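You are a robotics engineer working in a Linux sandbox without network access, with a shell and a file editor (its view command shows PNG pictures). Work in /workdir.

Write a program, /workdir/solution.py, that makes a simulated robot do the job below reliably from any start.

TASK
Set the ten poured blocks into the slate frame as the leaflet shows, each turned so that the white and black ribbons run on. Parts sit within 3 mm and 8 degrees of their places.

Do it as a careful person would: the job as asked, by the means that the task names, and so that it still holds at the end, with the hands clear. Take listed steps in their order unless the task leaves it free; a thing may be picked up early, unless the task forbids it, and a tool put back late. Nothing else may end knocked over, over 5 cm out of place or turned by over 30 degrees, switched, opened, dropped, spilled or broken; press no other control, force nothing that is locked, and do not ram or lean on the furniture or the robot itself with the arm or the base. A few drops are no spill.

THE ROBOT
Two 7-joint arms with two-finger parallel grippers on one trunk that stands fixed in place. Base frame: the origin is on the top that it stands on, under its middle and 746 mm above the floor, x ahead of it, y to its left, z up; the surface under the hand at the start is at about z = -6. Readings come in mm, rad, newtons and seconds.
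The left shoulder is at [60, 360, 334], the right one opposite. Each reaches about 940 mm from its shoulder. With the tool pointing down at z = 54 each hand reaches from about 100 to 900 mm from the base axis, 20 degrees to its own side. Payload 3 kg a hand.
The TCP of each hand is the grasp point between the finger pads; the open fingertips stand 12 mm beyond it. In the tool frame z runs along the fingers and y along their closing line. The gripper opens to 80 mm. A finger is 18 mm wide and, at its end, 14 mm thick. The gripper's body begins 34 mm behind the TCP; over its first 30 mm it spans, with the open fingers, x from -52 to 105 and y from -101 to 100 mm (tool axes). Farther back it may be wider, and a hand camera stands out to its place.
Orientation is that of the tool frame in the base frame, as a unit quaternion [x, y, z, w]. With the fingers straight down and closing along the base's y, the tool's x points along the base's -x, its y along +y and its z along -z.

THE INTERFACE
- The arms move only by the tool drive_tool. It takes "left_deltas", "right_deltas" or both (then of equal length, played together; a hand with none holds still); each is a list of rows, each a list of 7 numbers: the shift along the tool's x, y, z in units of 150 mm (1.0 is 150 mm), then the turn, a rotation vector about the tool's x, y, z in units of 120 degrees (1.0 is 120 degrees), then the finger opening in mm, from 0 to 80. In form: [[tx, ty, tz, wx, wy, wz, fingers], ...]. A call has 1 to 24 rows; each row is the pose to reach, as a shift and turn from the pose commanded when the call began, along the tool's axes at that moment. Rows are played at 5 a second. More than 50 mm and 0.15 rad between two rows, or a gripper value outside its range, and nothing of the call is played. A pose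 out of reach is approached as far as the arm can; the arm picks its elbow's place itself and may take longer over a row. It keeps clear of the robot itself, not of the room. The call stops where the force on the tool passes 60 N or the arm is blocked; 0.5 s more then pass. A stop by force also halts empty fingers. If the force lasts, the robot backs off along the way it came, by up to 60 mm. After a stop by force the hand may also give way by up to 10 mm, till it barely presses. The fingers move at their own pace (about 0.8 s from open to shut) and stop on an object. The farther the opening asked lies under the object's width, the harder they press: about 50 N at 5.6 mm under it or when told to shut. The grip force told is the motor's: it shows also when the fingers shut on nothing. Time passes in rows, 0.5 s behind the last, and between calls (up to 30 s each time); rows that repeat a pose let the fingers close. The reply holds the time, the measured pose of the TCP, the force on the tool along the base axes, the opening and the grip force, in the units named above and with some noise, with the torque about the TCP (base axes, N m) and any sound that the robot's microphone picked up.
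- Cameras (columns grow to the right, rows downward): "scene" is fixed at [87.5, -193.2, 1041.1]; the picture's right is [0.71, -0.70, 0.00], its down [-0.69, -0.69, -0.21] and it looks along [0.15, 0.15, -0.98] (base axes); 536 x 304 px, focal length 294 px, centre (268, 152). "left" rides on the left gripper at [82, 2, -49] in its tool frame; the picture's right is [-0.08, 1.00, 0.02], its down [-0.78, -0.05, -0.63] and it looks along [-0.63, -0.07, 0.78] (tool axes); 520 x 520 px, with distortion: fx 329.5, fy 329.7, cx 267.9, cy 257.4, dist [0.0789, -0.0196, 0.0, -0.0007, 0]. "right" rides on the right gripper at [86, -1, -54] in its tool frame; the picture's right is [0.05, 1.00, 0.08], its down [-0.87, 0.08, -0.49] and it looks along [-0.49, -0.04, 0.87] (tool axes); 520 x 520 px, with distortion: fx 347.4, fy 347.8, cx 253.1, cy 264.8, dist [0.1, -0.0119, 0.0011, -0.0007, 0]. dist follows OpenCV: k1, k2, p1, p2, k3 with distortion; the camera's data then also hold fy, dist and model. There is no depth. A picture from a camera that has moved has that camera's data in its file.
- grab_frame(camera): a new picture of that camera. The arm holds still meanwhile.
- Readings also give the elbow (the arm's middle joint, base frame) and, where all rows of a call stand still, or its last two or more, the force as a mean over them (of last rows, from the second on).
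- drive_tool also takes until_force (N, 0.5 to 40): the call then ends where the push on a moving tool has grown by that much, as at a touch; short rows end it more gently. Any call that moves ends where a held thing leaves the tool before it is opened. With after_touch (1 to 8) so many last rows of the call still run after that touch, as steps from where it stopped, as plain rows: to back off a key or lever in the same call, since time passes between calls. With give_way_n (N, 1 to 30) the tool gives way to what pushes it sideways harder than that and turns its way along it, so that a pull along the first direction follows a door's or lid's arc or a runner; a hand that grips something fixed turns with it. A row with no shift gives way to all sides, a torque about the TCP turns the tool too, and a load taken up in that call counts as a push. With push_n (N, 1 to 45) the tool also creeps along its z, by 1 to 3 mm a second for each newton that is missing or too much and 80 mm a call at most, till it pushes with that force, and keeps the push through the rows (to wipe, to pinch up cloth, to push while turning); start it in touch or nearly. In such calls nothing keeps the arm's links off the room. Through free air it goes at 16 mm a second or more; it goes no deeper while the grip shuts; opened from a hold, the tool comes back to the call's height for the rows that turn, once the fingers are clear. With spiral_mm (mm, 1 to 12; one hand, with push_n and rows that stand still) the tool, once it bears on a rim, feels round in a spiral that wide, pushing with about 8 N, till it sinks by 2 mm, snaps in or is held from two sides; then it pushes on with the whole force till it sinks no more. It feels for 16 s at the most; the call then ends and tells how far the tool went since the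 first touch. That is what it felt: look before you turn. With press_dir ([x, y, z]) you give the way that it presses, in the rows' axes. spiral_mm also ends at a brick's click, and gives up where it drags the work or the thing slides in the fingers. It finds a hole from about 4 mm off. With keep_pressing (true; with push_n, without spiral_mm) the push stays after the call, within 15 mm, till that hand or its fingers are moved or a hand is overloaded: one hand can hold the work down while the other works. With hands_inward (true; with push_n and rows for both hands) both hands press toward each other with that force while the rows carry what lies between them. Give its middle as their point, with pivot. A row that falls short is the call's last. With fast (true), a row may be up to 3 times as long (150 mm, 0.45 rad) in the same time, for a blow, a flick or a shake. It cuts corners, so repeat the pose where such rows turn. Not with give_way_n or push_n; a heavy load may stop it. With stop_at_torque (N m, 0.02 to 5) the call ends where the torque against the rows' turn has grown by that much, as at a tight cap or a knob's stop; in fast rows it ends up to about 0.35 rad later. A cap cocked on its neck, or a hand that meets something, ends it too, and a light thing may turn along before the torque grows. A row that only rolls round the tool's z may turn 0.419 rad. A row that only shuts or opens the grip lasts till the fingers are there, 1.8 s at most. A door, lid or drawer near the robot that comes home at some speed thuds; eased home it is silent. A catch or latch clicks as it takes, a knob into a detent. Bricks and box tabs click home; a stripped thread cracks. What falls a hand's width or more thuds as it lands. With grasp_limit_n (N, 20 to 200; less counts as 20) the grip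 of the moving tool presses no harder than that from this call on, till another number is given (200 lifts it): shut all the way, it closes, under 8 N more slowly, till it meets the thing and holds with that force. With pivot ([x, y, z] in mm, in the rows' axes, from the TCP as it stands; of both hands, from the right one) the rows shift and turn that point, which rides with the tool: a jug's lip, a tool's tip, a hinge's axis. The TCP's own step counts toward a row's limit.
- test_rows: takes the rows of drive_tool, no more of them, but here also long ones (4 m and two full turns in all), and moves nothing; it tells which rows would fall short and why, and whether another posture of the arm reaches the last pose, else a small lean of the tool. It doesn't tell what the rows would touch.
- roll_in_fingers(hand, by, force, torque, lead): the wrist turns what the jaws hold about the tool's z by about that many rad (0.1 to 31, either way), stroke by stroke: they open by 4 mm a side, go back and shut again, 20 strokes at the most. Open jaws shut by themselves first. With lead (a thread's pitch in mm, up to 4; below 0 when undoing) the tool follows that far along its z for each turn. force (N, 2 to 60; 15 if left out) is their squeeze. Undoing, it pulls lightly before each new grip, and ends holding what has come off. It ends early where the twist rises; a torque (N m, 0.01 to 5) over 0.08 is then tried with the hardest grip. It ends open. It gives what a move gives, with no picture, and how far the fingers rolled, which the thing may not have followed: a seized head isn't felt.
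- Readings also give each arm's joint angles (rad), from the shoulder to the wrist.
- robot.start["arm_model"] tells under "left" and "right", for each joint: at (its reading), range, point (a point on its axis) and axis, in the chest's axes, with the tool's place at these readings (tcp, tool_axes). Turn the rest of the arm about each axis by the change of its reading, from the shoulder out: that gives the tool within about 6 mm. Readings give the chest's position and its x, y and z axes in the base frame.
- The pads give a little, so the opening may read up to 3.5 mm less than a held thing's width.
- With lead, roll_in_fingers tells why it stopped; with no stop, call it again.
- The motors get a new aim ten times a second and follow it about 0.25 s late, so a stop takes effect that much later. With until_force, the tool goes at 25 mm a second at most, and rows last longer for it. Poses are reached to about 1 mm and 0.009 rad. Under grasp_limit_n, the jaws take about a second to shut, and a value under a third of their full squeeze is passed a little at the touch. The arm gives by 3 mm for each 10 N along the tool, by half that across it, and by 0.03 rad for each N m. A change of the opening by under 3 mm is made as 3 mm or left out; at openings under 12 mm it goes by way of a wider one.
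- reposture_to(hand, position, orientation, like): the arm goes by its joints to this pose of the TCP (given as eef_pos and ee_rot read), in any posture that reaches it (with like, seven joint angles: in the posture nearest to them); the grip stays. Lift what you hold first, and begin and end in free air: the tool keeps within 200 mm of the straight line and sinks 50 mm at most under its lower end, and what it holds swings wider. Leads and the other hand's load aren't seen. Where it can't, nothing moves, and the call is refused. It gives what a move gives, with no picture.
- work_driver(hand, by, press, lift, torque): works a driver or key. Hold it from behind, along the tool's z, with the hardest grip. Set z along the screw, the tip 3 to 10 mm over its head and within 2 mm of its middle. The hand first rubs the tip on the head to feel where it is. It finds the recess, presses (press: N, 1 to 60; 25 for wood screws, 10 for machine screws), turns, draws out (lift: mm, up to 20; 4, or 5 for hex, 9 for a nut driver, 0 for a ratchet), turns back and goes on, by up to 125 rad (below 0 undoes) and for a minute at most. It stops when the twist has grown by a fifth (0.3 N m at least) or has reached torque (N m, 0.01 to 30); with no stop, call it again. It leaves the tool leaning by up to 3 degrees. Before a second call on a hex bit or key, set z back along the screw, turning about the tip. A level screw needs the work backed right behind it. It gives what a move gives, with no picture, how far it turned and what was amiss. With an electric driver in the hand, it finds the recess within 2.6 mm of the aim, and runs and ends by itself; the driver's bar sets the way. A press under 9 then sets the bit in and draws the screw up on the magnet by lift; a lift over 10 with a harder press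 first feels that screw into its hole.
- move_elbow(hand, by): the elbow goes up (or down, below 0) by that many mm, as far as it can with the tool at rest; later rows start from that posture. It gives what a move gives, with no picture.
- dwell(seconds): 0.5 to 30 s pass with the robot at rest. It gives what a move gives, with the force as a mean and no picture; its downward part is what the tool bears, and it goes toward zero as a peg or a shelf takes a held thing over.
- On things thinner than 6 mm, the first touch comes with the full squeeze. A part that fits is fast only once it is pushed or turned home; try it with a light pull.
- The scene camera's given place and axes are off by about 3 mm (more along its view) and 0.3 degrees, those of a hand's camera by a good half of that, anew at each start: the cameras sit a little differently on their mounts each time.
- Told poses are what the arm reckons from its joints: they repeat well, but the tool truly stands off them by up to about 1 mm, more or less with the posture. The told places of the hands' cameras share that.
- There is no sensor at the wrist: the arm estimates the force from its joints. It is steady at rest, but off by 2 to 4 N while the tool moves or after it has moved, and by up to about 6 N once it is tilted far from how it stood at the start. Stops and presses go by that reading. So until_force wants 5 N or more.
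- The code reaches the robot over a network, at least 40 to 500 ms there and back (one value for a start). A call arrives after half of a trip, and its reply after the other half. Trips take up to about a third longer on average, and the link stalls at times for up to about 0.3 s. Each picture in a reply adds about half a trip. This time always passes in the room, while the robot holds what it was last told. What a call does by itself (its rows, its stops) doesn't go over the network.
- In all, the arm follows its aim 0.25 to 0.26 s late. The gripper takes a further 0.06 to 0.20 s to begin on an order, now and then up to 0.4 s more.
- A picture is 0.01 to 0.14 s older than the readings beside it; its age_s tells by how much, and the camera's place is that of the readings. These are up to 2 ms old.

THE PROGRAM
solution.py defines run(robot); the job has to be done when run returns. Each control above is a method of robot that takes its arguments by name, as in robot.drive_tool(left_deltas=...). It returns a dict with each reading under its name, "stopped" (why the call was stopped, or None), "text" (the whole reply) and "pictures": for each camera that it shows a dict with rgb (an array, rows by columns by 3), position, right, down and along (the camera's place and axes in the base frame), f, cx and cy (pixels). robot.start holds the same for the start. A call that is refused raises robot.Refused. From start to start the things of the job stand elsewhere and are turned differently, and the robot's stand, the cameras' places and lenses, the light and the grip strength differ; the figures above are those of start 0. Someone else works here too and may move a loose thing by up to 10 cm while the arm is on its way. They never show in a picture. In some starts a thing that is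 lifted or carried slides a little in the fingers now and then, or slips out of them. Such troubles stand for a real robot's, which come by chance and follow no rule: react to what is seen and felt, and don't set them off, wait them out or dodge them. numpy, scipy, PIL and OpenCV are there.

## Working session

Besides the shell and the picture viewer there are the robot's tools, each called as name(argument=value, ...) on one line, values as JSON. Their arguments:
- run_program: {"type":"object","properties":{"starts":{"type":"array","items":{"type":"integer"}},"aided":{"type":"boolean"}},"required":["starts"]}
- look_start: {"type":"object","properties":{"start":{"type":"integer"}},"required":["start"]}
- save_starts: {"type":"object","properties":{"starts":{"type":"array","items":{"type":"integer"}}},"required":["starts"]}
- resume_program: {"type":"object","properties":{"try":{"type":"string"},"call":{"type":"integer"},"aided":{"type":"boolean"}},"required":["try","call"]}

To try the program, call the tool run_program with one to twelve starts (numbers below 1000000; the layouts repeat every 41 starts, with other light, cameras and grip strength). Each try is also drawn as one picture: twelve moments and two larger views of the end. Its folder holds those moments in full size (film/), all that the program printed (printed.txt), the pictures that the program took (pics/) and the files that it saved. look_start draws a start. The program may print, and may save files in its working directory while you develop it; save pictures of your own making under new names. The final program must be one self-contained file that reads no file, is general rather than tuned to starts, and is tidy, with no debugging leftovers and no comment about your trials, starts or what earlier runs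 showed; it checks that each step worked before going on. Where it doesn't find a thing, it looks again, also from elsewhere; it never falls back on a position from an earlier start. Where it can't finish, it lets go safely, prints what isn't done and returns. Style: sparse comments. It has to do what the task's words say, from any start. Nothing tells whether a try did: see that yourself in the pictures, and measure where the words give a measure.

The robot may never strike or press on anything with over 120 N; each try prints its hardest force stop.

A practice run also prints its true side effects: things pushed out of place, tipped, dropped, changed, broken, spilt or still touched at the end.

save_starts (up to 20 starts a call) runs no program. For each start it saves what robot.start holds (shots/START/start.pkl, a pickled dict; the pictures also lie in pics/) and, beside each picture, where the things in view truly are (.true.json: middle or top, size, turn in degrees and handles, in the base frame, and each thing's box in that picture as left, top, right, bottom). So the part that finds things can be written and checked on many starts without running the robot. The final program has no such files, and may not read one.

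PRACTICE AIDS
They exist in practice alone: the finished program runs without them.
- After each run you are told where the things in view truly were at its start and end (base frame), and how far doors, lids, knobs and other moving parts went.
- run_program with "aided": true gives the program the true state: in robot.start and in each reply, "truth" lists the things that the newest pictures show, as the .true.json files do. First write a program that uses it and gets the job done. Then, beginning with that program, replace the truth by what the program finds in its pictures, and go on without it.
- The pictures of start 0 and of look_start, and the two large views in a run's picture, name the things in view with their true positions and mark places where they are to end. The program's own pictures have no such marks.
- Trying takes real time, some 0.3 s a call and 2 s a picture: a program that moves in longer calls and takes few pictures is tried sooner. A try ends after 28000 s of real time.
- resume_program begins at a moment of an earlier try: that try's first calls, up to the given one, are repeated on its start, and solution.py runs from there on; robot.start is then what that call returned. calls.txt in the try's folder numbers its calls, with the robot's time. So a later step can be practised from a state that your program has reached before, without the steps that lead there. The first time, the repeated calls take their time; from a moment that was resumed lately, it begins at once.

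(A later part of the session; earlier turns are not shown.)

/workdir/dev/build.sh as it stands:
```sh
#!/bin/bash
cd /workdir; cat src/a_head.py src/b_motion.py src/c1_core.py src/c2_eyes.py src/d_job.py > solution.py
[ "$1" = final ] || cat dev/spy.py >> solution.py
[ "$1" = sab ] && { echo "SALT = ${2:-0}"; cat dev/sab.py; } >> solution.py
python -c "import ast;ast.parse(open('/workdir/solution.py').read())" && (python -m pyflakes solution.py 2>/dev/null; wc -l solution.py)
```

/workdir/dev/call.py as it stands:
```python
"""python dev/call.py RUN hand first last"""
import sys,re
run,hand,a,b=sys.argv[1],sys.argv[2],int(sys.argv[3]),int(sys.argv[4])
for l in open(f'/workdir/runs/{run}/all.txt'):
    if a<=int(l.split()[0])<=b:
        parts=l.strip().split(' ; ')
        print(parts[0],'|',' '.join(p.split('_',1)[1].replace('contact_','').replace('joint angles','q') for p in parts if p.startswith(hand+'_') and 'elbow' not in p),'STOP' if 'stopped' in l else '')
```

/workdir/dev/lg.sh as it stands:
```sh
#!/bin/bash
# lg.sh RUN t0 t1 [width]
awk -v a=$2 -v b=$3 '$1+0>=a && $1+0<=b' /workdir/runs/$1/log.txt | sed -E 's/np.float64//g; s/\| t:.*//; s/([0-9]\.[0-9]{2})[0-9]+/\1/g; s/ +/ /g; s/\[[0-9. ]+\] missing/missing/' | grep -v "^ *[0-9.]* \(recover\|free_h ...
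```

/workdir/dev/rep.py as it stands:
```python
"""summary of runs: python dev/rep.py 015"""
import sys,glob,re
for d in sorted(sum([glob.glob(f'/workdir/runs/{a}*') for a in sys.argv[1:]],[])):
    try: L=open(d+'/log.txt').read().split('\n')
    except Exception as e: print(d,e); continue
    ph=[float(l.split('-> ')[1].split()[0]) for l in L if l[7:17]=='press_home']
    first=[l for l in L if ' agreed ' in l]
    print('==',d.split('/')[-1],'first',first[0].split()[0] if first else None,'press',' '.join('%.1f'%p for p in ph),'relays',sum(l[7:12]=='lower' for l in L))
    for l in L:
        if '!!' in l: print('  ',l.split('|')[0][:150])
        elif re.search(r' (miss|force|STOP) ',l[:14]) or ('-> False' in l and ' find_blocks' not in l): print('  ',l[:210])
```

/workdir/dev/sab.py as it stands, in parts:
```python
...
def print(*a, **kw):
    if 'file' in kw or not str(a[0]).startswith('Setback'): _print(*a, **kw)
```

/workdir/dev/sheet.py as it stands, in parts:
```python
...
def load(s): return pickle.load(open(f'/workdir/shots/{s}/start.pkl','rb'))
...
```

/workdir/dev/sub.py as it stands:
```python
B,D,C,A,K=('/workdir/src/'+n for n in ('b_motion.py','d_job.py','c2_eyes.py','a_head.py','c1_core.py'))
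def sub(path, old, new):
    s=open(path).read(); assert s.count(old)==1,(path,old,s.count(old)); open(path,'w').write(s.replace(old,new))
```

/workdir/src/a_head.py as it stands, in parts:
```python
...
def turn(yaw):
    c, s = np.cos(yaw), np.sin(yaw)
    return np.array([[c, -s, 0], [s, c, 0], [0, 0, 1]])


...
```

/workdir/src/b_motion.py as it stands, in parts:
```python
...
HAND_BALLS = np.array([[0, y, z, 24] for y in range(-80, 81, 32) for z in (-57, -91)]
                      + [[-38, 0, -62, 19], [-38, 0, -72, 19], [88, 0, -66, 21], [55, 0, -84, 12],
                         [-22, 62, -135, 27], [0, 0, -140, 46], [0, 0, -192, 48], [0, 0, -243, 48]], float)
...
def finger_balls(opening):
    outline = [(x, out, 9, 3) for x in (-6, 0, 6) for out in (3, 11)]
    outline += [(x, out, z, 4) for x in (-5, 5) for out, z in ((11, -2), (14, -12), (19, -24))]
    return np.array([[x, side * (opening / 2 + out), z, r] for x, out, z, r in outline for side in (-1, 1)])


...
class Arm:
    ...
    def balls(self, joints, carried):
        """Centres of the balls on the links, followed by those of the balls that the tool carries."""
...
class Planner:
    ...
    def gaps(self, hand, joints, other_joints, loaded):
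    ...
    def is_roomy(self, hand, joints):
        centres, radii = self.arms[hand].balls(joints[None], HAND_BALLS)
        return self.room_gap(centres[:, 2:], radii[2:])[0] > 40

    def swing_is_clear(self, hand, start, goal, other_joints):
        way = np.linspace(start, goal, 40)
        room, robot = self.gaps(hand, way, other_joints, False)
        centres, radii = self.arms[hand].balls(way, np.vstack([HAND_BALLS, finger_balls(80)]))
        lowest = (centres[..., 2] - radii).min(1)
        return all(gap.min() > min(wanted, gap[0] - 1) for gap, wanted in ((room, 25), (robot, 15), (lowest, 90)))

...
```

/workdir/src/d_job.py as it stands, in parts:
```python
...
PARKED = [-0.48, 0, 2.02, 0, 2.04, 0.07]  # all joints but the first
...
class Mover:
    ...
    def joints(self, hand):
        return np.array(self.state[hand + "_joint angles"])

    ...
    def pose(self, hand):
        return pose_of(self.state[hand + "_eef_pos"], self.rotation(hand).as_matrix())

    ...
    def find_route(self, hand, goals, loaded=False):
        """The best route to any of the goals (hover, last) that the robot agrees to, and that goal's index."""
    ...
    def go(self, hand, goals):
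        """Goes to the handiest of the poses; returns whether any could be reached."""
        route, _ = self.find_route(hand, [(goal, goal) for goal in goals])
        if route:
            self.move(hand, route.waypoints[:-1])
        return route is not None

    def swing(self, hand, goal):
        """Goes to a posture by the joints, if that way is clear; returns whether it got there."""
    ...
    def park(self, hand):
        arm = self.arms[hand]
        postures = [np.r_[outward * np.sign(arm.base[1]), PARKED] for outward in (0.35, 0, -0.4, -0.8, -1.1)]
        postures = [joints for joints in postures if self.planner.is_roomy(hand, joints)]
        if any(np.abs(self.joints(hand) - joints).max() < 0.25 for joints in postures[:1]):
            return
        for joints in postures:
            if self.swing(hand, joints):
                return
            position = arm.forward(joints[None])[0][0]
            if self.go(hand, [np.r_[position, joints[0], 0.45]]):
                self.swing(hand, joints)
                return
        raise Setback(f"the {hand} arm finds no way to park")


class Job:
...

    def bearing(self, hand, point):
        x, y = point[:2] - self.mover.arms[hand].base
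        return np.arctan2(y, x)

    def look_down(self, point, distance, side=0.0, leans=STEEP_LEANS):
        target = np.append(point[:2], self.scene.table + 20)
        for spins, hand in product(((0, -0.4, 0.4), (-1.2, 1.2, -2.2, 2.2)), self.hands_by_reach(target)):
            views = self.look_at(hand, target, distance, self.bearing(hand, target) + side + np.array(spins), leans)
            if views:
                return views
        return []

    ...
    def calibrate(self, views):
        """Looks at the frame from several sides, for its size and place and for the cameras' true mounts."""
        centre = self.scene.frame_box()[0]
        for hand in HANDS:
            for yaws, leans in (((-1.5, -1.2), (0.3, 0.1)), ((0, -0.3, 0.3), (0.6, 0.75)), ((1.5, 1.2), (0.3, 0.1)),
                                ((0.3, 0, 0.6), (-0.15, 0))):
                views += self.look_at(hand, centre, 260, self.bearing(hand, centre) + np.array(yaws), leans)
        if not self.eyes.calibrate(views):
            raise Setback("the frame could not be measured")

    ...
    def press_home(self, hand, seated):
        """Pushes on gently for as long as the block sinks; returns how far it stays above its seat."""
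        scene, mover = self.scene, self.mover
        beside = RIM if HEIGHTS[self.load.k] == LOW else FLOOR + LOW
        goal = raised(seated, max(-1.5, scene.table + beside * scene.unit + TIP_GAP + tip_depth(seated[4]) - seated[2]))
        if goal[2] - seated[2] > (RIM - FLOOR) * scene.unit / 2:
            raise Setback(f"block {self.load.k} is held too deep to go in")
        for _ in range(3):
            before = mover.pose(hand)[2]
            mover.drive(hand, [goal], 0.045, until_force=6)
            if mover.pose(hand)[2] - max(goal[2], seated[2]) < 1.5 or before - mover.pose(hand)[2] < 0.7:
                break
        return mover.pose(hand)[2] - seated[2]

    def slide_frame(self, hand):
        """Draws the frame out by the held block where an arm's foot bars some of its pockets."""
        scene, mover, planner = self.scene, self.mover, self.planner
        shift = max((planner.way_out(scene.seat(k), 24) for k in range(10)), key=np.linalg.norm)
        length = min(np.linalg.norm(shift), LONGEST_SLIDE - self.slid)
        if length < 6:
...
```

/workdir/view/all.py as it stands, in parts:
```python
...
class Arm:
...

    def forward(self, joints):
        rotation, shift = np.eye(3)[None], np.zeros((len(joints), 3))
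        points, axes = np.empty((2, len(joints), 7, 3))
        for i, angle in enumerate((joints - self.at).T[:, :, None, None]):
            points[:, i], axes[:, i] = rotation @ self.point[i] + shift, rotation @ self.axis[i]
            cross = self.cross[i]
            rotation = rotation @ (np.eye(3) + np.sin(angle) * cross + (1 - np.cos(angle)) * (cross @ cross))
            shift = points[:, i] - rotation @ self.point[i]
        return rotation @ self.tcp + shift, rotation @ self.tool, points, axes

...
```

```bash
cd /workdir; python dev/rep.py 026 | cut -c1-200; grep -n "park" runs/026_start21/log.txt | cut -c1-900
```

```text
== 026_start19 first 50.4 press 0.9 1.3 0.9 0.9 1.5 1.9 1.2 1.1 -0.1 0.7 relays 0
== 026_start20 first 53.2 press 0.9 1.3 2.3 0.0 0.8 0.5 0.5 1.2 0.4 1.3 relays 0
    185.2 miss left drive move [ 440.04 -134.5    66.17   -0.08    0.  ] [-4.54 -1.6   0.33 -0.51  0.58] [ 0.7   0.63  0.23  1.92 -0.22  0.62  0.98] [0.7, -1.1, -0.5]
    186.4 miss left drive move [ 440.04 -134.5    66.17   -0.08    0.  ] [-4.24 -1.5   0.53 -0.51  0.46] [ 0.7   0.63  0.23  1.92 -0.23  0.62  0.98] [0.9, -1.2, -0.7]
    222.8 miss right drive move [287.02 240.58  77.     2.85   0.  ] [ 3.98  1.32  2.5  -0.18 -0.03] [ 0.63  0.77  0.62  1.81 -0.62  0.77 -1.27] [0.5, -0.2, -0.3]
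    224.2 miss right drive move [287.02 240.58  77.     2.85   0.  ] [ 4.18  1.02  2.1  -0.52 -0.05] [ 0.63  0.77  0.62  1.81 -0.62  0.76 -1.26] [0.4, 0.1, -1.1]
== 026_start21 first 71.3 press 1.8 0.7 1.9 1.2 2.0 1.3 0.8 1.3 1.7 1.3 relays 1
    101.8 !! work the left arm finds no way to park 
    101.8 !! recover the left arm finds no way to park 
    101.8 !! recover the left arm finds no way to park 
    444.6 miss right drive move [409.9  201.2   95.4   -2.21   0.15] [ 0.  -1.3 -4.9  0.   0. ] [ 0.45  0.73  0.59  1.85 -0.7   0.6  -2.61] [1.6, -1.6, -0.2]
    446.1 miss right drive move [409.9  201.2   95.4   -2.21   0.15] [ 0.  -1.2 -5.1  0.   0. ] [ 0.45  0.73  0.59  1.85 -0.7   0.6  -2.61] [1.4, -1.7, 0.0]
== 026_start22 first 53.7 press 0.9 1.1 1.2 0.8 1.3 2.5 1.2 0.8 0.5 0.3 relays 0
    297.8 miss left drive move [498.98 -84.81  80.37  -0.13   0.  ] [-4.58 -2.49 -0.67 -0.35  0.44] [ 0.61  0.6   0.19  1.92 -0.17  0.64  0.77] [-0.2, 1.0, 0.0]
    299.0 miss left drive move [498.98 -84.81  80.37  -0.13   0.  ] [-4.08 -2.19 -0.37 -0.35  0.33] [ 0.61  0.6   0.19  1.93 -0.17  0.63  0.77] [0.0, 1.0, 0.0]
    347.5 track_frame [[v43]] -> False S[] [376.67 -45.22 269.16 -10.1   46.7 ] err[-0.33  0.78  0.14]
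== 026_start23 first 71.3 press 1.3 6.6 2.7 1.8 0.5 2.0 0.8 0.3 0.8 0.3 0.6 relays 0
    171.2 STOP 100 drive_tool drive<drive<move<pick stopped in row 5 (right hand): the held thing left the tool; the commanded pose is now the measured one []
    173.2 force right move pick stopped in row 5 (right hand): the held thing left the tool; the commanded pose is now the measured one [384.9 203.5  67.    0.6  -0. ] [-1.3, -1.6, 0.6] [ 0.56  0.78  
    173.2 !! pick the right hand fell short: stopped in row 5 (right hand): the held thing left the tool; the commanded pose is now the measured one 
    318.8 STOP 180 drive_tool drive<drive<move<pick stopped in row 5 (left hand): the held thing left the tool; the commanded pose is now the measured one []
    320.7 force left move pick stopped in row 5 (left hand): the held thing left the tool; the commanded pose is now the measured one [ 450.7  -190.1    77.5     0.65    0.  ] [1.8, -0.4, -0.7] [ 0.77
    320.7 !! pick the left hand fell short: stopped in row 5 (left hand): the held thing left the tool; the commanded pose is now the measured one 
== 026_start25 first 69.6 press 2.4 0.9 1.6 0.1 0.1 0.8 0.8 0.9 0.4 -0.0 relays 0
    436.0 track_frame [[v43]] -> False S[] [388.37 119.74 266.16  -4.94  49.76] err[-1.63  1.74  0.14]
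22: 101.8 !! work the left arm finds no way to park | t: 101.8 ; left_eef_pos: [275.0, 302.3, 83.1] ; left_ee_rot: [0.947, -0.311, 0.075, 0.026] ; left_contact_force: [0.6, -1.7, 1.6] ; left_moment: [0.18, -0.07, 0.07] ; left_opening: 54.9 ; left_finger_force: 0.0 ; left_joint angles: [-0.85, 0.052, 0.799, 2.875, -2.594, -0.127, -1.229] ; left_elbow: [153.1, 377.0, 647.2] ; right_eef_pos: [268.7, -144.7, 521.8] ; right_ee_rot: [-0.347, 0.912, -0.09, -0.196] ; right_contact_force: [2.4, -1.1, -1.0] ; right_moment: [0.09, 0.44, 0.04] ; right_opening: 80.0 ; right_finger_force: 0.0 ; right_joint angles: [0.799, -0.483, 0.0, 2.023, 0.002, 2.039, 0.072] ; right_elbow: [9.0, -412.9, 651.9] ; left joints allow a turn about the tool's z of: [2.793, -0.524] ; chest position: [0.0, -0.1, 3
24: 101.8 !! recover the left arm finds no way to park | t: 101.8 ; left_eef_pos: [275.0, 302.3, 83.1] ; left_ee_rot: [0.947, -0.311, 0.075, 0.026] ; left_contact_force: [0.6, -1.7, 1.6] ; left_moment: [0.18, -0.07, 0.07] ; left_opening: 54.9 ; left_finger_force: 0.0 ; left_joint angles: [-0.85, 0.052, 0.799, 2.875, -2.594, -0.127, -1.229] ; left_elbow: [153.1, 377.0, 647.2] ; right_eef_pos: [268.7, -144.7, 521.8] ; right_ee_rot: [-0.347, 0.912, -0.09, -0.196] ; right_contact_force: [2.4, -1.1, -1.0] ; right_moment: [0.09, 0.44, 0.04] ; right_opening: 80.0 ; right_finger_force: 0.0 ; right_joint angles: [0.799, -0.483, 0.0, 2.023, 0.002, 2.039, 0.072] ; right_elbow: [9.0, -412.9, 651.9] ; left joints allow a turn about the tool's z of: [2.793, -0.524] ; chest position: [0.0, -0.1, 3
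26: 101.8 !! recover the left arm finds no way to park | t: 101.8 ; left_eef_pos: [275.0, 302.3, 83.1] ; left_ee_rot: [0.947, -0.311, 0.075, 0.026] ; left_contact_force: [0.6, -1.7, 1.6] ; left_moment: [0.18, -0.07, 0.07] ; left_opening: 54.9 ; left_finger_force: 0.0 ; left_joint angles: [-0.85, 0.052, 0.799, 2.875, -2.594, -0.127, -1.229] ; left_elbow: [153.1, 377.0, 647.2] ; right_eef_pos: [268.7, -144.7, 521.8] ; right_ee_rot: [-0.347, 0.912, -0.09, -0.196] ; right_contact_force: [2.4, -1.1, -1.0] ; right_moment: [0.09, 0.44, 0.04] ; right_opening: 80.0 ; right_finger_force: 0.0 ; right_joint angles: [0.799, -0.483, 0.0, 2.023, 0.002, 2.039, 0.072] ; right_elbow: [9.0, -412.9, 651.9] ; left joints allow a turn about the tool's z of: [2.793, -0.524] ; chest position: [0.0, -0.1, 3
```

```bash
cd /workdir; dev/lg.sh 026_start21 60 125 170; python dev/call.py 026_start21 left 40 75 2>&1 | cut -c1-220 | head -50
```

```text
 67.8 find_blocks [[v11]] -> S[0.64 0.64 0.69 0.70 0.67 0.67] missing []
 67.8 search_at [[652. 436. 17.13]] -> [] 
 67.8 find_blocks [[]] -> S[] missing []
 71.3 agreed -> T(145 left [0, 0.15, 0, False] 62 False) 
 76.0 find_blocks [[v12] False] -> S[0.67 0.67 0.67 0.65] missing []
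 76.0 locate_block [v12 8] -> True S[0.67 0.67 0.67 0.65] [617.79 337.99 -8.66 -0.71 0. 0. ]err[-0.21 -0.01 -2.3 0.17] tilt0
 84.6 pick [8 T(145 left [0, 0.15, 0, False] 62 False)] -> True 
 91.8 locate_load [v13 L(8 [-1.27 -0.1 13.45] [ 0.04 -0.78 0.03])] -> True S[0.62 0.62 0.61 0.61] err[ 0.33 -0.31 -1.19 -0.6 ] tilt0
 91.8 track_frame [[v13]] -> True S[0.78 0.78] [386.75 263.14 143.41 -8.13 47.87] err[-0.25 0.14 -0.6 ]
 98.6 press_home [left [274.9 302.31 25.91 2.5 0.16]] -> 1.79 [ 0.1 -0.11 1.79 0. -0. ][1.3, 0.7, 1.3]
 101.8 find_blocks [[v14] True] -> S[0.69 0.66 0.57 0.61] missing []
 101.8 locate_block [v14 8] -> True S[0.69 0.66 0.57 0.61] [275.84 301.74 3.21 2.51 0. 0. ]err[-0.16 0.74 -1.43 0.56] tilt0
 101.8 track_frame [[v14]] -> True S[0.83 0.83] [386.69 263.2 143.41 -8.21 47.87] err[-0.31 0.2 -0.6 ]
 101.8 confirm [8 left] -> None 
 101.8 find_blocks [[]] -> S[] missing []
 101.8 !! work the left arm finds no way to park 
 101.8 !! recover the left arm finds no way to park 
 101.8 !! recover the left arm finds no way to park 
 115.0 track_frame [[v15 v16]] -> True S[0.82 0.82] [386.79 264. 143.46 -8.14 47.87] err[-0.21 1. -0.55]
 115.0 find_blocks [[v15 v16]] -> S[0.71 0.71 0.81 0.81 0.83 0.84 0.72 0.65] missing []
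 115.0 find_blocks [[]] -> S[] missing []
 119.6 agreed -> T(52 left [2, 0.3, 0, False] 62 False) 
 124.9 find_blocks [[v17] False] -> S[0.69 0.68] missing []
 124.9 locate_block [v17 7] -> True S[0.69 0.68] [680.9 434.81 -9.39 2.84 0. 0. ]err[-0.1 -0.19 -3.03 -0.5 ] tilt0
41 drive_tool drive<drive<move<pick t: 76.0 | eef_pos: [616.7, 337.3, 71.6] ee_rot: [0.352, 0.933, 0.026, -0.073] force: [-1.0, -1.8, 0.9] moment: [0.07, -0.08, 0.12] opening: 61.9 finger_force: 0.0 q: [0.173, 0.504, -0.
43 drive_tool drive<drive<move<pick t: 78.4 | eef_pos: [618.4, 337.2, 33.2] ee_rot: [0.348, 0.935, 0.024, -0.067] force: [0.2, -1.2, 0.8] moment: [0.08, 0.03, 0.09] opening: 61.9 finger_force: 0.0 q: [0.188, 0.595, -0.12
44 drive_tool drive<drive<pick t: 80.3 | eef_pos: [618.8, 337.5, 15.0] ee_rot: [0.348, 0.934, 0.026, -0.071] force: [0.2, -1.2, 1.2] moment: [0.07, -0.12, 0.17] opening: 61.9 finger_force: 0.1 q: [0.188, 0.641, -0.127, 2
45 drive_tool set_fingers<pick<transfer t: 82.6 | eef_pos: [618.8, 337.5, 15.1] ee_rot: [0.348, 0.934, 0.026, -0.071] force: [0.2, -1.0, 1.3] mean force: [0.09, -1.01, 1.21] moment: [0.04, -0.14, 0.17] opening: 46.9 fing
46 drive_tool drive<drive<move<pick t: 84.6 | eef_pos: [618.2, 337.5, 72.9] ee_rot: [0.348, 0.934, 0.026, -0.072] force: [1.1, 0.1, -1.4] moment: [-0.09, 0.14, 0.09] opening: 46.9 finger_force: 29.4 q: [0.195, 0.504, -0.
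48 drive_tool drive<drive<move<carry t: 88.5 | eef_pos: [446.6, 320.0, 73.4] ee_rot: [0.898, 0.433, 0.07, -0.032] force: [1.2, -1.4, 0.7] moment: [0.06, 0.15, -0.02] opening: 46.9 finger_force: 29.6 q: [0.117, 0.159, -0.
49 drive_tool drive<drive<move<carry t: 91.8 | eef_pos: [275.7, 303.0, 73.3] ee_rot: [0.947, -0.313, 0.069, 0.022] force: [1.5, -0.7, 0.3] moment: [0.05, 0.13, 0.16] opening: 46.9 finger_force: 29.8 q: [-0.49, 0.086, 0.4
51 drive_tool drive<drive<move<insert t: 94.2 | eef_pos: [274.1, 302.7, 40.7] ee_rot: [0.947, -0.312, 0.077, 0.025] force: [-0.5, -0.9, 0.2] moment: [0.08, -0.15, 0.18] opening: 46.9 finger_force: 29.4 q: [-0.707, 0.257,
52 drive_tool drive<drive<move<insert t: 95.5 | eef_pos: [275.0, 302.1, 38.5] ee_rot: [0.945, -0.316, 0.082, 0.025] force: [0.0, -0.9, 1.2] moment: [0.12, -0.04, 0.21] opening: 46.9 finger_force: 29.3 q: [-0.724, 0.272, 
53 drive_tool drive<drive<move<insert t: 96.6 | eef_pos: [275.2, 302.1, 37.4] ee_rot: [0.947, -0.312, 0.075, 0.028] force: [-1.1, -0.6, 2.0] moment: [0.14, -0.18, 0.25] opening: 46.9 finger_force: 30.0 q: [-0.702, 0.279,
54 drive_tool drive<drive<press_home t: 98.6 | eef_pos: [275.0, 302.2, 27.7] ee_rot: [0.947, -0.312, 0.078, 0.023] force: [1.3, 0.7, 1.3] moment: [-0.21, 0.07, 0.2] opening: 46.9 finger_force: 30.1 q: [-0.691, 0.321, 0.5
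55 drive_tool set_fingers<let_go<insert<transfer t: 100.2 | eef_pos: [274.9, 302.2, 27.7] ee_rot: [0.947, -0.312, 0.077, 0.024] force: [1.0, 0.7, 1.6] mean force: [1.16, 0.82, 1.53] moment: [-0.18, 0.04, 0.18] opening: 5
56 drive_tool drive<drive<move<let_go t: 101.8 | eef_pos: [275.0, 302.3, 83.1] ee_rot: [0.947, -0.311, 0.075, 0.026] force: [0.6, -1.7, 1.6] moment: [0.18, -0.07, 0.07] opening: 54.9 finger_force: 0.0 q: [-0.85, 0.052, 0
60 drive_tool drive<drive<move<go t: 108.7 | eef_pos: [401.8, 488.7, 126.7] ee_rot: [0.816, 0.555, 0.132, -0.087] force: [-0.2, -1.4, -0.7] moment: [0.06, 0.09, 0.13] opening: 54.9 finger_force: 0.1 q: [-0.909, -0.112, 0
61 drive_tool drive<drive<move<go t: 112.4 | eef_pos: [336.4, 477.2, 522.2] ee_rot: [0.196, 0.956, 0.042, -0.217] force: [-1.3, -0.7, -1.1] moment: [-0.1, -0.12, 0.03] opening: 54.9 finger_force: 0.1 q: [-0.834, -0.635, 
62 reposture_to swing<park<overview<recover t: 115.0 | eef_pos: [336.8, 477.5, 521.6] ee_rot: [-0.226, 0.949, -0.036, -0.216] force: [-1.4, -1.8, -1.0] moment: [0.07, -0.03, 0.15] opening: 54.9 finger_force: 0.1 q: [-0.3
65 reposture_to swing<park<advance<work t: 119.6 | eef_pos: [342.2, 256.5, 521.7] ee_rot: [0.135, 0.966, 0.046, -0.215] force: [-0.9, 0.5, -1.3] moment: [-0.13, 0.11, 0.09] opening: 54.9 finger_force: 0.0 q: [0.333, -0.4
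67 drive_tool drive<drive<move<pick t: 124.9 | eef_pos: [685.0, 434.6, 74.6] ee_rot: [0.138, 0.979, 0.019, -0.148] force: [-0.5, -1.8, 1.5] moment: [0.05, -0.09, 0.06] opening: 61.9 finger_force: 0.0 q: [0.054, 0.745, -0
69 drive_tool drive<drive<move<pick t: 127.3 | eef_pos: [682.6, 433.6, 32.8] ee_rot: [0.149, 0.978, 0.026, -0.146] force: [-0.3, -1.0, 0.3] moment: [-0.02, -0.03, 0.12] opening: 61.9 finger_force: 0.0 q: [0.052, 0.815, -
70 drive_tool drive<drive<pick t: 129.2 | eef_pos: [682.6, 433.9, 15.9] ee_rot: [0.149, 0.978, 0.022, -0.147] force: [-2.4, -1.2, -0.8] moment: [0.06, -0.14, 0.06] opening: 61.9 finger_force: 0.1 q: [0.044, 0.852, -0.157
71 drive_tool set_fingers<pick<transfer t: 131.5 | eef_pos: [682.6, 434.4, 16.1] ee_rot: [0.153, 0.977, 0.022, -0.147] force: [-0.9, -1.2, -0.2] mean force: [-1.25, -1.03, -0.16] moment: [0.05, 0.01, 0.11] opening: 46.9 
72 drive_tool drive<drive<move<pick t: 133.5 | eef_pos: [682.0, 434.0, 74.0] ee_rot: [0.148, 0.978, 0.022, -0.147] force: [-1.2, -0.7, -0.7] moment: [-0.06, -0.1, 0.08] opening: 46.9 finger_force: 29.9 q: [0.07, 0.738, -
74 drive_tool drive<drive<move<carry t: 137.5 | eef_pos: [357.0, 314.0, 74.3] ee_rot: [0.311, 0.939, 0.044, -0.141] force: [-1.7, -0.9, -0.2] moment: [-0.01, -0.11, 0.05] opening: 46.9 finger_force: 29.6 q: [0.3, 0.037, 
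```

```bash
cd /workdir/dev; cat > t25.py <<'E'
import pickle,time
src=''.join(open('/workdir/src/'+f).read() for f in ('a_head.py','b_motion.py','c1_core.py','c2_eyes.py','d_job.py')); exec(compile(src,'all','exec'))
np.set_printoptions(suppress=True,precision=2,linewidth=170)
def rec(run,i): return pickle.load(open(f'/workdir/runs/{run}/v{i:03d}.pkl','rb'))
class Fake:
    Refused=KeyError
    def __init__(s,n): s.start=pickle.load(open(f'/workdir/shots/{n}/start.pkl','rb'))
    def test_rows(s,**kw): return dict(text='')
def job(run,i,n):
    r=rec(run,i); J=Job(Fake(n)); vars(J.scene).update(r['scene']); J.mover.state=r['state']; return J
if __name__=='__main__':
    J=job('026_start21',14,21); M=J.mover; hand='left'; arm=M.arms[hand]; P=J.planner
    postures = [np.r_[outward * np.sign(arm.base[1]), PARKED] for outward in (0.35, 0, -0.4, -0.8, -1.1)]
    for g in postures[:2]:
        way=np.linspace(M.joints(hand),g,40); room,robot=P.gaps(hand,way,M.joints('right'),False)
        c,rad=arm.balls(way,np.vstack([HAND_BALLS,finger_balls(80)])); low=(c[...,2]-rad).min(1)
        print(P.is_roomy(hand,g),room[:20:2],robot[:20:2],low[:20:2])
    here=M.pose(hand); b=J.bearing(hand,here)
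    for r,db,z,yaw in product((380,480),(-.5,0,.5),(130,280),(here[3],b)):
        g=np.r_[arm.base+r*turn(b+db)[:2,0],z,yaw,0.2]; t0=time.time()
        route,_=M.find_route(hand,[(g,g)])
        print(g,route and (round(route.cost),route.joints,[P.swing_is_clear(hand,route.joints,p,M.joints('right')) for p in postures[:3]]),'%.1f'%(time.time()-t0))
E
python t25.py
```

```text
True [177.83 190.59 205.05 212.03 212.03 212.03 212.03 212.03 212.03 212.03] [ 26.24  47.87  73.18 101.34 131.52 162.97 192.38 192.21 192.   191.75] [ 69.98  69.75  79.24  98.58 126.81 162.26 202.72 237.17 268.78 273.9 ]
True [177.83 190.59 205.05 212.03 212.03 212.03 212.03 212.03 212.03 212.03] [ 26.24  47.87  73.18 101.34 131.52 162.97 192.38 192.21 192.   191.75] [ 69.98  69.75  79.24  98.58 126.81 162.26 202.72 237.17 268.78 273.9 ]
[334.98  97.63 130.     2.51   0.2 ] (247, array([ 1.26,  0.24, -0.56,  2.36, -2.86, -0.39, -0.17]), [True, True, True]) 0.0
[334.98  97.63 130.    -0.26   0.2 ] (108, array([ 0.89, -0.01, -0.15,  2.67,  0.15,  0.67,  0.35]), [True, True, True]) 0.1
[334.98  97.63 280.     2.51   0.2 ] None 0.1
[334.98  97.63 280.    -0.26   0.2 ] None 0.1
[427.06 261.56 130.     2.51   0.2 ] (251, array([ 0.23,  0.22, -0.08,  2.35, -2.86, -0.41, -0.73]), [True, True, True]) 0.0
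[427.06 261.56 130.    -0.26   0.2 ] None 0.1
[427.06 261.56 280.     2.51   0.2 ] None 0.1
[427.06 261.56 280.    -0.26   0.2 ] None 0.1
[429.27 449.58 130.     2.51   0.2 ] (260, array([-0.38,  0.27, -0.03,  2.32, -2.75, -0.49, -1.38]), [True, True, True]) 0.0
[429.27 449.58 130.    -0.26   0.2 ] None 0.1
[429.27 449.58 280.     2.51   0.2 ] None 0.1
[429.27 449.58 280.    -0.26   0.2 ] None 0.1
[407.34  28.61 130.     2.51   0.2 ] (277, array([ 1.07,  0.47, -0.39,  1.99, -2.85, -0.54, -0.14]), [True, True, True]) 0.0
[407.34  28.61 130.    -0.26   0.2 ] (122, array([ 2.85, -0.43, -2.13,  2.32, -0.38,  0.81,  0.74]), [True, True, True]) 0.1
[407.34  28.61 280.     2.51   0.2 ] None 0.1
[407.34  28.61 280.    -0.26   0.2 ] None 0.1
[523.65 235.69 130.     2.51   0.2 ] (284, array([ 0.3 ,  0.45, -0.13,  1.98, -2.86, -0.55, -0.67]), [True, True, True]) 0.0
[523.65 235.69 130.    -0.26   0.2 ] (100, array([ 0.07,  0.23,  0.18,  2.32, -0.06,  0.79,  0.04]), [True, True, True]) 0.1
[523.65 235.69 280.     2.51   0.2 ] None 0.1
[523.65 235.69 280.    -0.26   0.2 ] None 0.1
[526.44 473.18 130.     2.51   0.2 ] None 0.1
[526.44 473.18 130.    -0.26   0.2 ] (85, array([-0.31,  0.22,  0.09,  2.34, -0.16,  0.77, -0.35]), [True, True, True]) 0.1
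[526.44 473.18 280.     2.51   0.2 ] None 0.1
[526.44 473.18 280.    -0.26   0.2 ] None 0.1
```

```bash
cd /workdir/dev; sed -n 55,66p ../runs/026_start21/calls.txt | cut -c1-260; python - <<'E'
from t25 import *
J=job('026_start21',14,21); M=J.mover; hand='left'; arm=M.arms[hand]; P=J.planner
postures = [np.r_[outward * np.sign(arm.base[1]), PARKED] for outward in (0.35, 0, -0.4, -0.8, -1.1)]
for g in postures:
    way=np.linspace(M.joints(hand),g,40); c,rad=arm.balls(way,np.vstack([HAND_BALLS,finger_balls(80)])); low=(c[...,2]-rad).min(1)
    print(P.swing_is_clear(hand,M.joints(hand),g,M.joints('right')),low[:4])
E
```

```text
55 100.2 s drive_tool
56 101.8 s drive_tool
57 102.2 s grab_frame
58 104.3 s test_rows
59 104.9 s test_rows
60 108.7 s drive_tool
61 112.4 s drive_tool
62 115.0 s reposture_to
63 115.5 s grab_frame
64 116.2 s grab_frame
65 119.6 s reposture_to
66 120.9 s test_rows
False [69.98 68.78 69.75 73.24]
False [69.98 68.78 69.75 73.24]
False [69.98 68.78 69.75 73.24]
False [69.98 68.78 69.75 73.24]
False [69.98 68.78 69.75 73.24]
```

```bash
cd /workdir/dev; python - <<'E'
from sub import *
sub(D, '''        for joints in postures:
            if self.swing(hand, joints):
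                return
            position = arm.forward(joints[None])[0][0]
            if self.go(hand, [np.r_[position, joints[0], 0.45]]):
                self.swing(hand, joints)
                return
        raise Setback''', '''        for _ in range(3):
            for joints in postures:
                if self.swing(hand, joints):
                    return
                position = arm.forward(joints[None])[0][0]
                if self.go(hand, [np.r_[position, joints[0], 0.45]]):
                    self.swing(hand, joints)
                    return
            here = self.pose(hand)
            self.go(hand, [np.r_[arm.base + 450 * turn(bearing)[:2, 0], here[2] + 50, yaw, 0.2]
                           for bearing in arm.bearing(here) + np.array([-0.5, 0, 0.5]) for yaw in (here[3], bearing)])
        raise Setback''')
sub(D, '''    def bearing(self, hand, point):
        x, y = point[:2] - self.mover.arms[hand].base
        return np.arctan2(y, x)

''', '')
sub(D, 'self.bearing(hand, target) + side', 'self.mover.arms[hand].bearing(target) + side')
sub(D, 'self.bearing(hand, centre) + np', 'self.mover.arms[hand].bearing(centre) + np')
sub(B, '''    def forward(self, joints):
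''', '''    def bearing(self, point):
        x, y = point[:2] - self.base
        return np.arctan2(y, x)

    def forward(self, joints):
''')
E
cd ..; dev/build.sh; dev/lg.sh 026_start23 100 150 190 | grep -v find_blocks
```

```text
1959 solution.py
 100.5 locate_block [v16 8] -> True S[0.59 0.59 0.47 0.48] [287.37 -65.22 2.64 -2.9 0. 0. ]err[-0.63 -0.22 -0.94 0.11] tilt0
 100.5 track_frame [[v16]] -> True S[0.86 0.86] [377.5 -10.49 193.86 -8.12 43.08] err[-0.5 0.51 -0.16]
 100.5 confirm [8 right] -> None 
 104.4 agreed -> T(48 left [3, 0, 0, False] 57 False) 
 108.9 locate_block [v17 7] -> True S[0.68 0.69 0.28 0.30] [ 374.04 -202.43 -8.14 1.39 0. 0. ]err[ 1.04 0.57 -1.71 -0.52] tilt0
 116.3 pick [7 T(48 left [3, 0, 0, False] 57 False)] -> True 
 124.9 locate_load [v18 L(7 [ 0.89 0.84 10.74] [-0.33 -0.41 -0.42])] -> True S[0.64 0.64 0.65 0.64] err[-0.6 0.35 -1.04 0.23] tilt0
 124.9 track_frame [[v18]] -> True S[0.79 0.79] [378.13 -10.18 193.89 -7.57 43.08] err[ 0.13 0.82 -0.12]
 132.3 press_home [left [325.18 -2.84 21.67 1.81 0.01]] -> 6.63 [ 0.02 -0.76 6.63 -0. 0. ][0.5, -0.6, -1.0]
 134.3 locate_load [v19 L(7 [-0.03 0.37 11.28] [-0.85 -0.41 -0.73])] -> True S[0.65 0.66 0.65 0.65] err[ 0.08 0.53 -1.09 0.62] tilt0
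 134.3 track_frame [[v19]] -> True S[0.81 0.81] [378.2 -9.87 193.81 -7.78 43.08] err[ 0.2 0.13 -0.2 ]
 140.1 press_home [left [324.81 -2.58 22.01 1.8 0.01]] -> 2.69 [ 0.19 -0.32 2.69 -0. 0. ][1.7, 0.0, 0.0]
 143.0 locate_block [v20 7] -> True S[0.60 0.62 0.45 0.37 0.69 0.69 0.52 0.55] [324.5 -3.25 3.17 -2.91 0. 0. ]err[-0.5 0.75 -0.4 0.33] tilt0
 143.0 track_frame [[v20]] -> True S[0.87 0.87] [378. -9.85 193.81 -7.43 43.08] err[ 0. 0.15 -0.21]
 143.0 confirm [7 left] -> None 
```

run_program(starts=[27,28,29,30,31,35], aided=true)

```text
start 27: the program ran to its end; ended at 396 s after 268 calls; force stops 0; side effects: none; picture: runs/027_start27/film.png
truly, at the start (base frame, mm): slate frame middle [399.0, -25.0, 5.0], turned -84.0 degrees; low purple block middle [200.0, 121.0, 5.0], turned 137.0 degrees; tall purple block middle [514.0, -2.0, 12.0], turned -11.0 degrees; tall blue block middle [199.0, -79.0, 12.0], turned 105.0 degrees; low blue block middle [407.0, -220.0, 5.0], turned 148.0 degrees; low green block middle [321.0, -390.0, 5.0], turned -35.0 degrees; tall green block middle [555.0, 331.0, 12.0], turned 141.0 degrees; tall yellow block middle [448.0, 469.0, 12.0], turned 123.0 degrees; low yellow block middle [409.0, 235.0, 5.0], turned -52.0 degrees; low red block middle [480.0, 199.0, 5.0], turned -90.0 degrees; tall red block middle [467.0, -277.0, 12.0], turned -79.0 degrees; leaflet middle [650.0, 68.0, 121.0], turned -86.0 degrees
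truly, at the end (base frame, mm): slate frame middle [399.0, -26.0, 5.0], turned -84.0 degrees; low purple block middle [421.0, 81.0, 15.0], turned -84.0 degrees; tall purple block middle [368.0, 75.0, 22.0], turned -84.0 degrees; tall blue block middle [426.0, 29.0, 22.0], turned -84.0 degrees; low blue block middle [374.0, 23.0, 15.0], turned -84.0 degrees; low green block middle [431.0, -23.0, 15.0], turned -84.0 degrees; tall green block middle [380.0, -28.0, 22.0], turned -84.0 degrees; tall yellow block middle [437.0, -74.0, 22.0], turned -83.0 degrees; low yellow block middle [385.0, -80.0, 15.0], turned -83.0 degrees; low red block middle [442.0, -125.0, 15.0], turned -84.0 degrees; tall red block middle [391.0, -131.0, 22.0], turned -83.0 degrees
Setback: block 7 was not caught
All ten blocks sit in the frame as the leaflet shows.
t 396 cpu 20 pics 50

start 28: the program ran to its end; ended at 419 s after 256 calls; force stops 0; side effects: none; picture: runs/027_start28/film.png
truly, at the start (base frame, mm): slate frame middle [399.0, 9.0, 4.0], turned -88.0 degrees; low purple block middle [478.0, 270.0, 3.0], turned 66.0 degrees; tall purple block middle [137.0, 115.0, 11.0], turned -28.0 degrees; tall blue block middle [211.0, -36.0, 11.0], turned 84.0 degrees; low blue block middle [232.0, -336.0, 3.0], turned -19.0 degrees; low green block middle [520.0, 86.0, 3.0], turned -14.0 degrees; tall green block middle [282.0, 235.0, 11.0], turned 92.0 degrees; tall yellow block middle [458.0, -224.0, 11.0], turned -172.0 degrees; low yellow block middle [558.0, -266.0, 3.0], turned -154.0 degrees; low red block middle [241.0, 142.0, 3.0], turned -55.0 degrees; tall red block middle [327.0, -250.0, 11.0], turned -178.0 degrees; leaflet middle [675.0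, 77.0, 132.0], turned -85.0 degrees
truly, at the end (base frame, mm): slate frame middle [399.0, 9.0, 4.0], turned -88.0 degrees; low purple block middle [431.0, 126.0, 15.0], turned -88.0 degrees; tall purple block middle [373.0, 124.0, 23.0], turned -88.0 degrees; tall blue block middle [432.0, 68.0, 23.0], turned -88.0 degrees; low blue block middle [375.0, 67.0, 15.0], turned -88.0 degrees; low green block middle [434.0, 10.0, 15.0], turned -88.0 degrees; tall green block middle [377.0, 9.0, 23.0], turned -88.0 degrees; tall yellow block middle [436.0, -48.0, 23.0], turned -88.0 degrees; low yellow block middle [379.0, -49.0, 15.0], turned -88.0 degrees; low red block middle [439.0, -106.0, 15.0], turned -88.0 degrees; tall red block middle [382.0, -108.0, 23.0], turned -88.0 degrees
All ten blocks sit in the frame as the leaflet shows.
t 419 cpu 16 pics 46

start 29: the program ran to its end; ended at 348 s after 250 calls; force stops 0; side effects: none; picture: runs/027_start29/film.png
truly, at the start (base frame, mm): slate frame middle [384.0, 190.0, 7.0], turned -132.0 degrees; low purple block middle [510.0, 421.0, 7.0], turned 26.0 degrees; tall purple block middle [266.0, 328.0, 14.0], turned -139.0 degrees; tall blue block middle [266.0, -30.0, 14.0], turned 86.0 degrees; low blue block middle [103.0, -71.0, 7.0], turned 97.0 degrees; low green block middle [306.0, 391.0, 7.0], turned 20.0 degrees; tall green block middle [690.0, 399.0, 14.0], turned 128.0 degrees; tall yellow block middle [509.0, 143.0, 14.0], turned -88.0 degrees; low yellow block middle [519.0, 525.0, 7.0], turned 168.0 degrees; low red block middle [192.0, 169.0, 7.0], turned 0.0 degrees; tall red block middle [211.0, 77.0, 14.0], turned 134.0 degrees; leaflet middle [619.0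, 10.0, 133.0], turned -131.0 degrees
truly, at the end (base frame, mm): slate frame middle [384.0, 190.0, 7.0], turned -132.0 degrees; low purple block middle [486.0, 251.0, 18.0], turned -132.0 degrees; tall purple block middle [444.0, 288.0, 26.0], turned -132.0 degrees; tall blue block middle [448.0, 209.0, 26.0], turned -132.0 degrees; low blue block middle [406.0, 245.0, 18.0], turned -132.0 degrees; low green block middle [411.0, 166.0, 18.0], turned -132.0 degrees; tall green block middle [368.0, 203.0, 26.0], turned -132.0 degrees; tall yellow block middle [373.0, 124.0, 26.0], turned -132.0 degrees; low yellow block middle [330.0, 162.0, 18.0], turned -131.0 degrees; low red block middle [336.0, 83.0, 18.0], turned -132.0 degrees; tall red block middle [294.0, 120.0, 26.0], turned -132.0 degrees
All ten blocks sit in the frame as the leaflet shows.
t 348 cpu 18 pics 47

start 30: the program ran to its end; ended at 532 s after 322 calls; force stops 0; side effects: none; picture: runs/027_start30/film.png
truly, at the start (base frame, mm): slate frame middle [348.0, 64.0, 4.0], turned -92.0 degrees; low purple block middle [582.0, 277.0, 3.0], turned 104.0 degrees; tall purple block middle [499.0, -134.0, 11.0], turned 40.0 degrees; tall blue block middle [391.0, 317.0, 11.0], turned 87.0 degrees; low blue block middle [129.0, -211.0, 3.0], turned 111.0 degrees; low green block middle [391.0, 252.0, 3.0], turned 0.0 degrees; tall green block middle [511.0, 202.0, 11.0], turned -155.0 degrees; tall yellow block middle [310.0, -209.0, 11.0], turned -177.0 degrees; low yellow block middle [124.0, -44.0, 3.0], turned 167.0 degrees; low red block middle [127.0, 57.0, 3.0], turned -139.0 degrees; tall red block middle [479.0, -218.0, 11.0], turned 16.0 degrees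; leaflet middle [662.0, 22.0, 117.0], turned -89.0 degrees
truly, at the end (base frame, mm): slate frame middle [348.0, 64.0, 4.0], turned -92.0 degrees; low purple block middle [386.0, 171.0, 14.0], turned -92.0 degrees; tall purple block middle [332.0, 173.0, 22.0], turned -92.0 degrees; tall blue block middle [383.0, 116.0, 22.0], turned -92.0 degrees; low blue block middle [330.0, 118.0, 14.0], turned -92.0 degrees; low green block middle [381.0, 63.0, 14.0], turned -92.0 degrees; tall green block middle [327.0, 65.0, 22.0], turned -93.0 degrees; tall yellow block middle [380.0, 8.0, 22.0], turned -92.0 degrees; low yellow block middle [326.0, 10.0, 14.0], turned -92.0 degrees; low red block middle [378.0, -46.0, 14.0], turned -92.0 degrees; tall red block middle [324.0, -43.0, 22.0], turned -92.0 degrees
Setback: the left hand fell short: stopped in row 5 (left hand): the held thing left the tool; the commanded pose is now the measured one
All ten blocks sit in the frame as the leaflet shows.
t 532 cpu 25 pics 59

start 31: the program ran to its end; ended at 547 s after 291 calls; force stops 0; side effects: none; picture: runs/027_start31/film.png
truly, at the start (base frame, mm): slate frame middle [428.0, 172.0, 8.0], turned -149.0 degrees; low purple block middle [-26.0, 125.0, 7.0], turned -83.0 degrees; tall purple block middle [494.0, 472.0, 14.0], turned 5.0 degrees; tall blue block middle [184.0, -110.0, 14.0], turned 69.0 degrees; low blue block middle [642.0, 461.0, 7.0], turned 25.0 degrees; low green block middle [503.0, 365.0, 7.0], turned -66.0 degrees; tall green block middle [285.0, 369.0, 14.0], turned 40.0 degrees; tall yellow block middle [248.0, 198.0, 14.0], turned 108.0 degrees; low yellow block middle [595.0, 264.0, 7.0], turned 77.0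 degrees; low red block middle [216.0, 18.0, 7.0], turned 94.0 degrees; tall red block middle [269.0, 280.0, 14.0], turned 93.0 degrees; leaflet middle [626.0, -3.0, 140.0], turned -137.0 degrees
truly, at the end (base frame, mm): slate frame middle [428.0, 172.0, 8.0], turned -149.0 degrees; low purple block middle [530.0, 196.0, 18.0], turned -150.0 degrees; tall purple block middle [505.0, 238.0, 25.0], turned -149.0 degrees; tall blue block middle [487.0, 170.0, 25.0], turned -149.0 degrees; low blue block middle [461.0, 213.0, 18.0], turned -149.0 degrees; low green block middle [445.0, 145.0, 18.0], turned -149.0 degrees; tall green block middle [419.0, 188.0, 25.0], turned -149.0 degrees; tall yellow block middle [402.0, 119.0, 25.0], turned -149.0 degrees; low yellow block middle [375.0, 162.0, 18.0], turned -150.0 degrees; low red block middle [358.0, 93.0, 18.0], turned -150.0 degrees; tall red block middle [333.0, 137.0, 25.0], turned -149.0 degrees
Setback: no block that is due can be found and reached
All ten blocks sit in the frame as the leaflet shows.
t 546 cpu 88 pics 55

start 35: the program ran to its end; ended at 434 s after 279 calls; force stops 0; side effects: none; picture: runs/027_start35/film.png
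truly, at the start (base frame, mm): slate frame middle [340.0, -105.0, 2.0], turned 85.0 degrees; low purple block middle [474.0, -44.0, 1.0], turned 2.0 degrees; tall purple block middle [44.0, -180.0, 9.0], turned 83.0 degrees; tall blue block middle [264.0, -391.0, 9.0], turned -146.0 degrees; low blue block middle [454.0, -348.0, 1.0], turned -81.0 degrees; low green block middle [478.0, -245.0, 1.0], turned -159.0 degrees; tall green block middle [481.0, -167.0, 9.0], turned 101.0 degrees; tall yellow block middle [521.0, 73.0, 9.0], turned -39.0 degrees; low yellow block middle [184.0, -150.0, 1.0], turned 85.0 degrees; low red block middle [408.0, 164.0, 1.0], turned -76.0 degrees; tall red block middle [464.0, 249.0, 9.0], turned 156.0 degrees; leaflet middle [673.0, -142.0, 124.0], turned -95.0 degrees
truly, at the end (base frame, mm): slate frame middle [340.0, -104.0, 2.0], turned 85.0 degrees; low purple block middle [297.0, -210.0, 13.0], turned 86.0 degrees; tall purple block middle [351.0, -216.0, 20.0], turned 85.0 degrees; tall blue block middle [302.0, -157.0, 20.0], turned 85.0 degrees; low blue block middle [355.0, -161.0, 13.0], turned 86.0 degrees; low green block middle [306.0, -101.0, 13.0], turned 85.0 degrees; tall green block middle [360.0, -106.0, 20.0], turned 85.0 degrees; tall yellow block middle [311.0, -47.0, 20.0], turned 85.0 degrees; low yellow block middle [364.0, -52.0, 13.0], turned 85.0 degrees; low red block middle [315.0, 8.0, 13.0], turned 85.0 degrees; tall red block middle [369.0, 3.0, 20.0], turned 85.0 degrees
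Setback: the left hand fell short: out of reach
All ten blocks sit in the frame as the leaflet shows.
t 434 cpu 20 pics 49
```

```bash
cd /workdir; python dev/rep.py 027 | cut -c1-200
```

```text
== 027_start27 first 50.0 press 3.3 2.6 2.4 1.8 1.2 0.6 1.4 0.6 0.4 1.2 relays 0
     91.8 !! pick block 7 was not caught 
    156.6 miss left drive move [ 405.62 -219.41   70.74   -0.52    0.  ] [-2.92  2.81 -2.14 -0.21  0.36] [ 0.78  0.76  0.28  1.7  -0.28  0.73  0.68] [-0.6, -0.8, -0.7]
    157.8 miss left drive move [ 405.62 -219.41   70.74   -0.52    0.  ] [-3.02  2.71 -2.24 -0.35  0.36] [ 0.78  0.76  0.28  1.7  -0.28  0.73  0.68] [-0.7, -0.8, -0.8]
    201.6 miss right drive move [199.75 122.04  70.99   0.85   0.  ] [ 5.05  1.36  0.51 -0.11 -0.15] [ 0.5   0.5   0.71  2.33 -0.69  0.52  0.91] [-1.0, -1.4, 0.8]
    202.8 miss right drive move [199.75 122.04  70.99   0.85   0.  ] [ 4.95  1.36  0.31 -0.11 -0.15] [ 0.5   0.5   0.71  2.33 -0.69  0.52  0.91] [-1.0, -1.5, 0.7]
== 027_start28 first 56.3 press 3.0 1.2 1.8 0.9 2.8 1.0 2.0 1.0 1.0 1.4 relays 0
== 027_start29 first 47.9 press 2.8 2.6 1.5 2.2 0.1 0.8 0.9 0.7 0.7 0.2 relays 0
    107.7 miss right drive move [303.46 392.69  75.61   3.5    0.  ] [-3.66  1.21  1.19  0.13 -0.23] [ 1.09  1.2   0.35  0.86 -0.36  1.13 -2.12] [-1.0, -0.4, 0.8]
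== 027_start30 first 56.0 press 2.8 3.1 1.5 0.8 1.5 1.2 1.2 2.1 4.7 1.9 0.5 relays 0
     99.9 locate_block [v16 7] -> False S[0.19 0.20] [123.84 -45.82  -6.74   2.91   0.     0.  ]err[17.84 63.18 -0.67  0.54] tilt0
     99.9 pick [7 T(106 left [0, -0.3, 0, False] 60 False)] -> False  
    187.4 miss right drive move [390.54 252.84  72.22   1.56   0.  ] [ 1.76 -3.64 -3.02 -0.28  0.49] [ 0.6   0.91  0.58  1.56 -0.6   0.87 -0.15] [-0.3, -1.6, -1.3]
    188.6 miss right drive move [390.54 252.84  72.22   1.56   0.  ] [ 1.66 -3.64 -3.22 -0.28  0.49] [ 0.6   0.91  0.58  1.56 -0.6   0.87 -0.15] [-0.3, -1.7, -1.3]
    306.3 STOP 188 drive_tool drive<drive<move<pick stopped in row 5 (left hand): the held thing left the tool; the commanded pose is now the measured one []
    308.0 force left move pick stopped in row 5 (left hand): the held thing left the tool; the commanded pose is now the measured one [ 478.3  -218.2    83.     -2.87   -0.  ] [1.1, -2.7, -2.3] [ 0.67
    308.0 !! pick the left hand fell short: stopped in row 5 (left hand): the held thing left the tool; the commanded pose is now the measured one 
== 027_start31 first 69.8 press 0.2 2.5 1.2 1.0 0.9 0.3 1.3 0.8 0.6 0.6 relays 1
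     76.3 locate_block [v13 8] -> False S[0.12 0.12] [215.31  17.67  -2.59   1.66   0.     0.  ]err[-45.69  36.67  -1.28   0.91] tilt0
     76.3 pick [8 T(52 right [3, 0.3, 0, False] 57 False)] -> False  
    246.9 force left lower g stopped in row 14 (left hand): the force on the tool changed by as much as was asked; the commanded pose now lies on the row's line, as far along as the tool got [241.6   
    336.6 miss right drive move [247.96 198.24  81.47   1.89   0.  ] [-4.46 -1.74 -1.67  0.21  0.2 ] [ 1.02  0.52  0.22  2.07 -0.2   0.57 -0.51] [-1.4, -1.8, -0.6]
    337.9 miss right drive move [247.96 198.24  81.47   1.89   0.  ] [-4.26 -1.44 -1.47  0.21  0.04] [ 1.02  0.52  0.22  2.07 -0.2   0.57 -0.51] [-1.8, -3.2, -0.3]
    461.7 !! work no block that is due can be found and reached 
== 027_start35 first 51.9 press 2.2 0.4 3.2 0.9 1.9 0.7 0.8 0.0 1.2 1.5 relays 1
    322.1 miss left drive move [  43.28 -178.83   76.94   -1.69    0.  ] [3.42 7.43 2.36 0.88 0.81] [ 0.99  0.48  0.56  2.25 -0.5   0.55  0.28] [-1.8, 1.5, 1.5]
    323.3 miss left drive move [  43.28 -178.83   76.94   -1.69    0.  ] [3.92 7.23 2.46 0.96 0.73] [ 0.99  0.48  0.56  2.25 -0.5   0.55  0.28] [-1.6, 1.6, 1.5]
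    324.1 miss left drive move [  43.28 -178.83   76.94   -1.69    0.  ] [3.92 7.23 2.46 0.96 0.73] [ 0.99  0.48  0.56  2.25 -0.5   0.55  0.28] [-1.6, 1.5, 1.6]
    324.1 !! pick the left hand fell short: out of reach 
```

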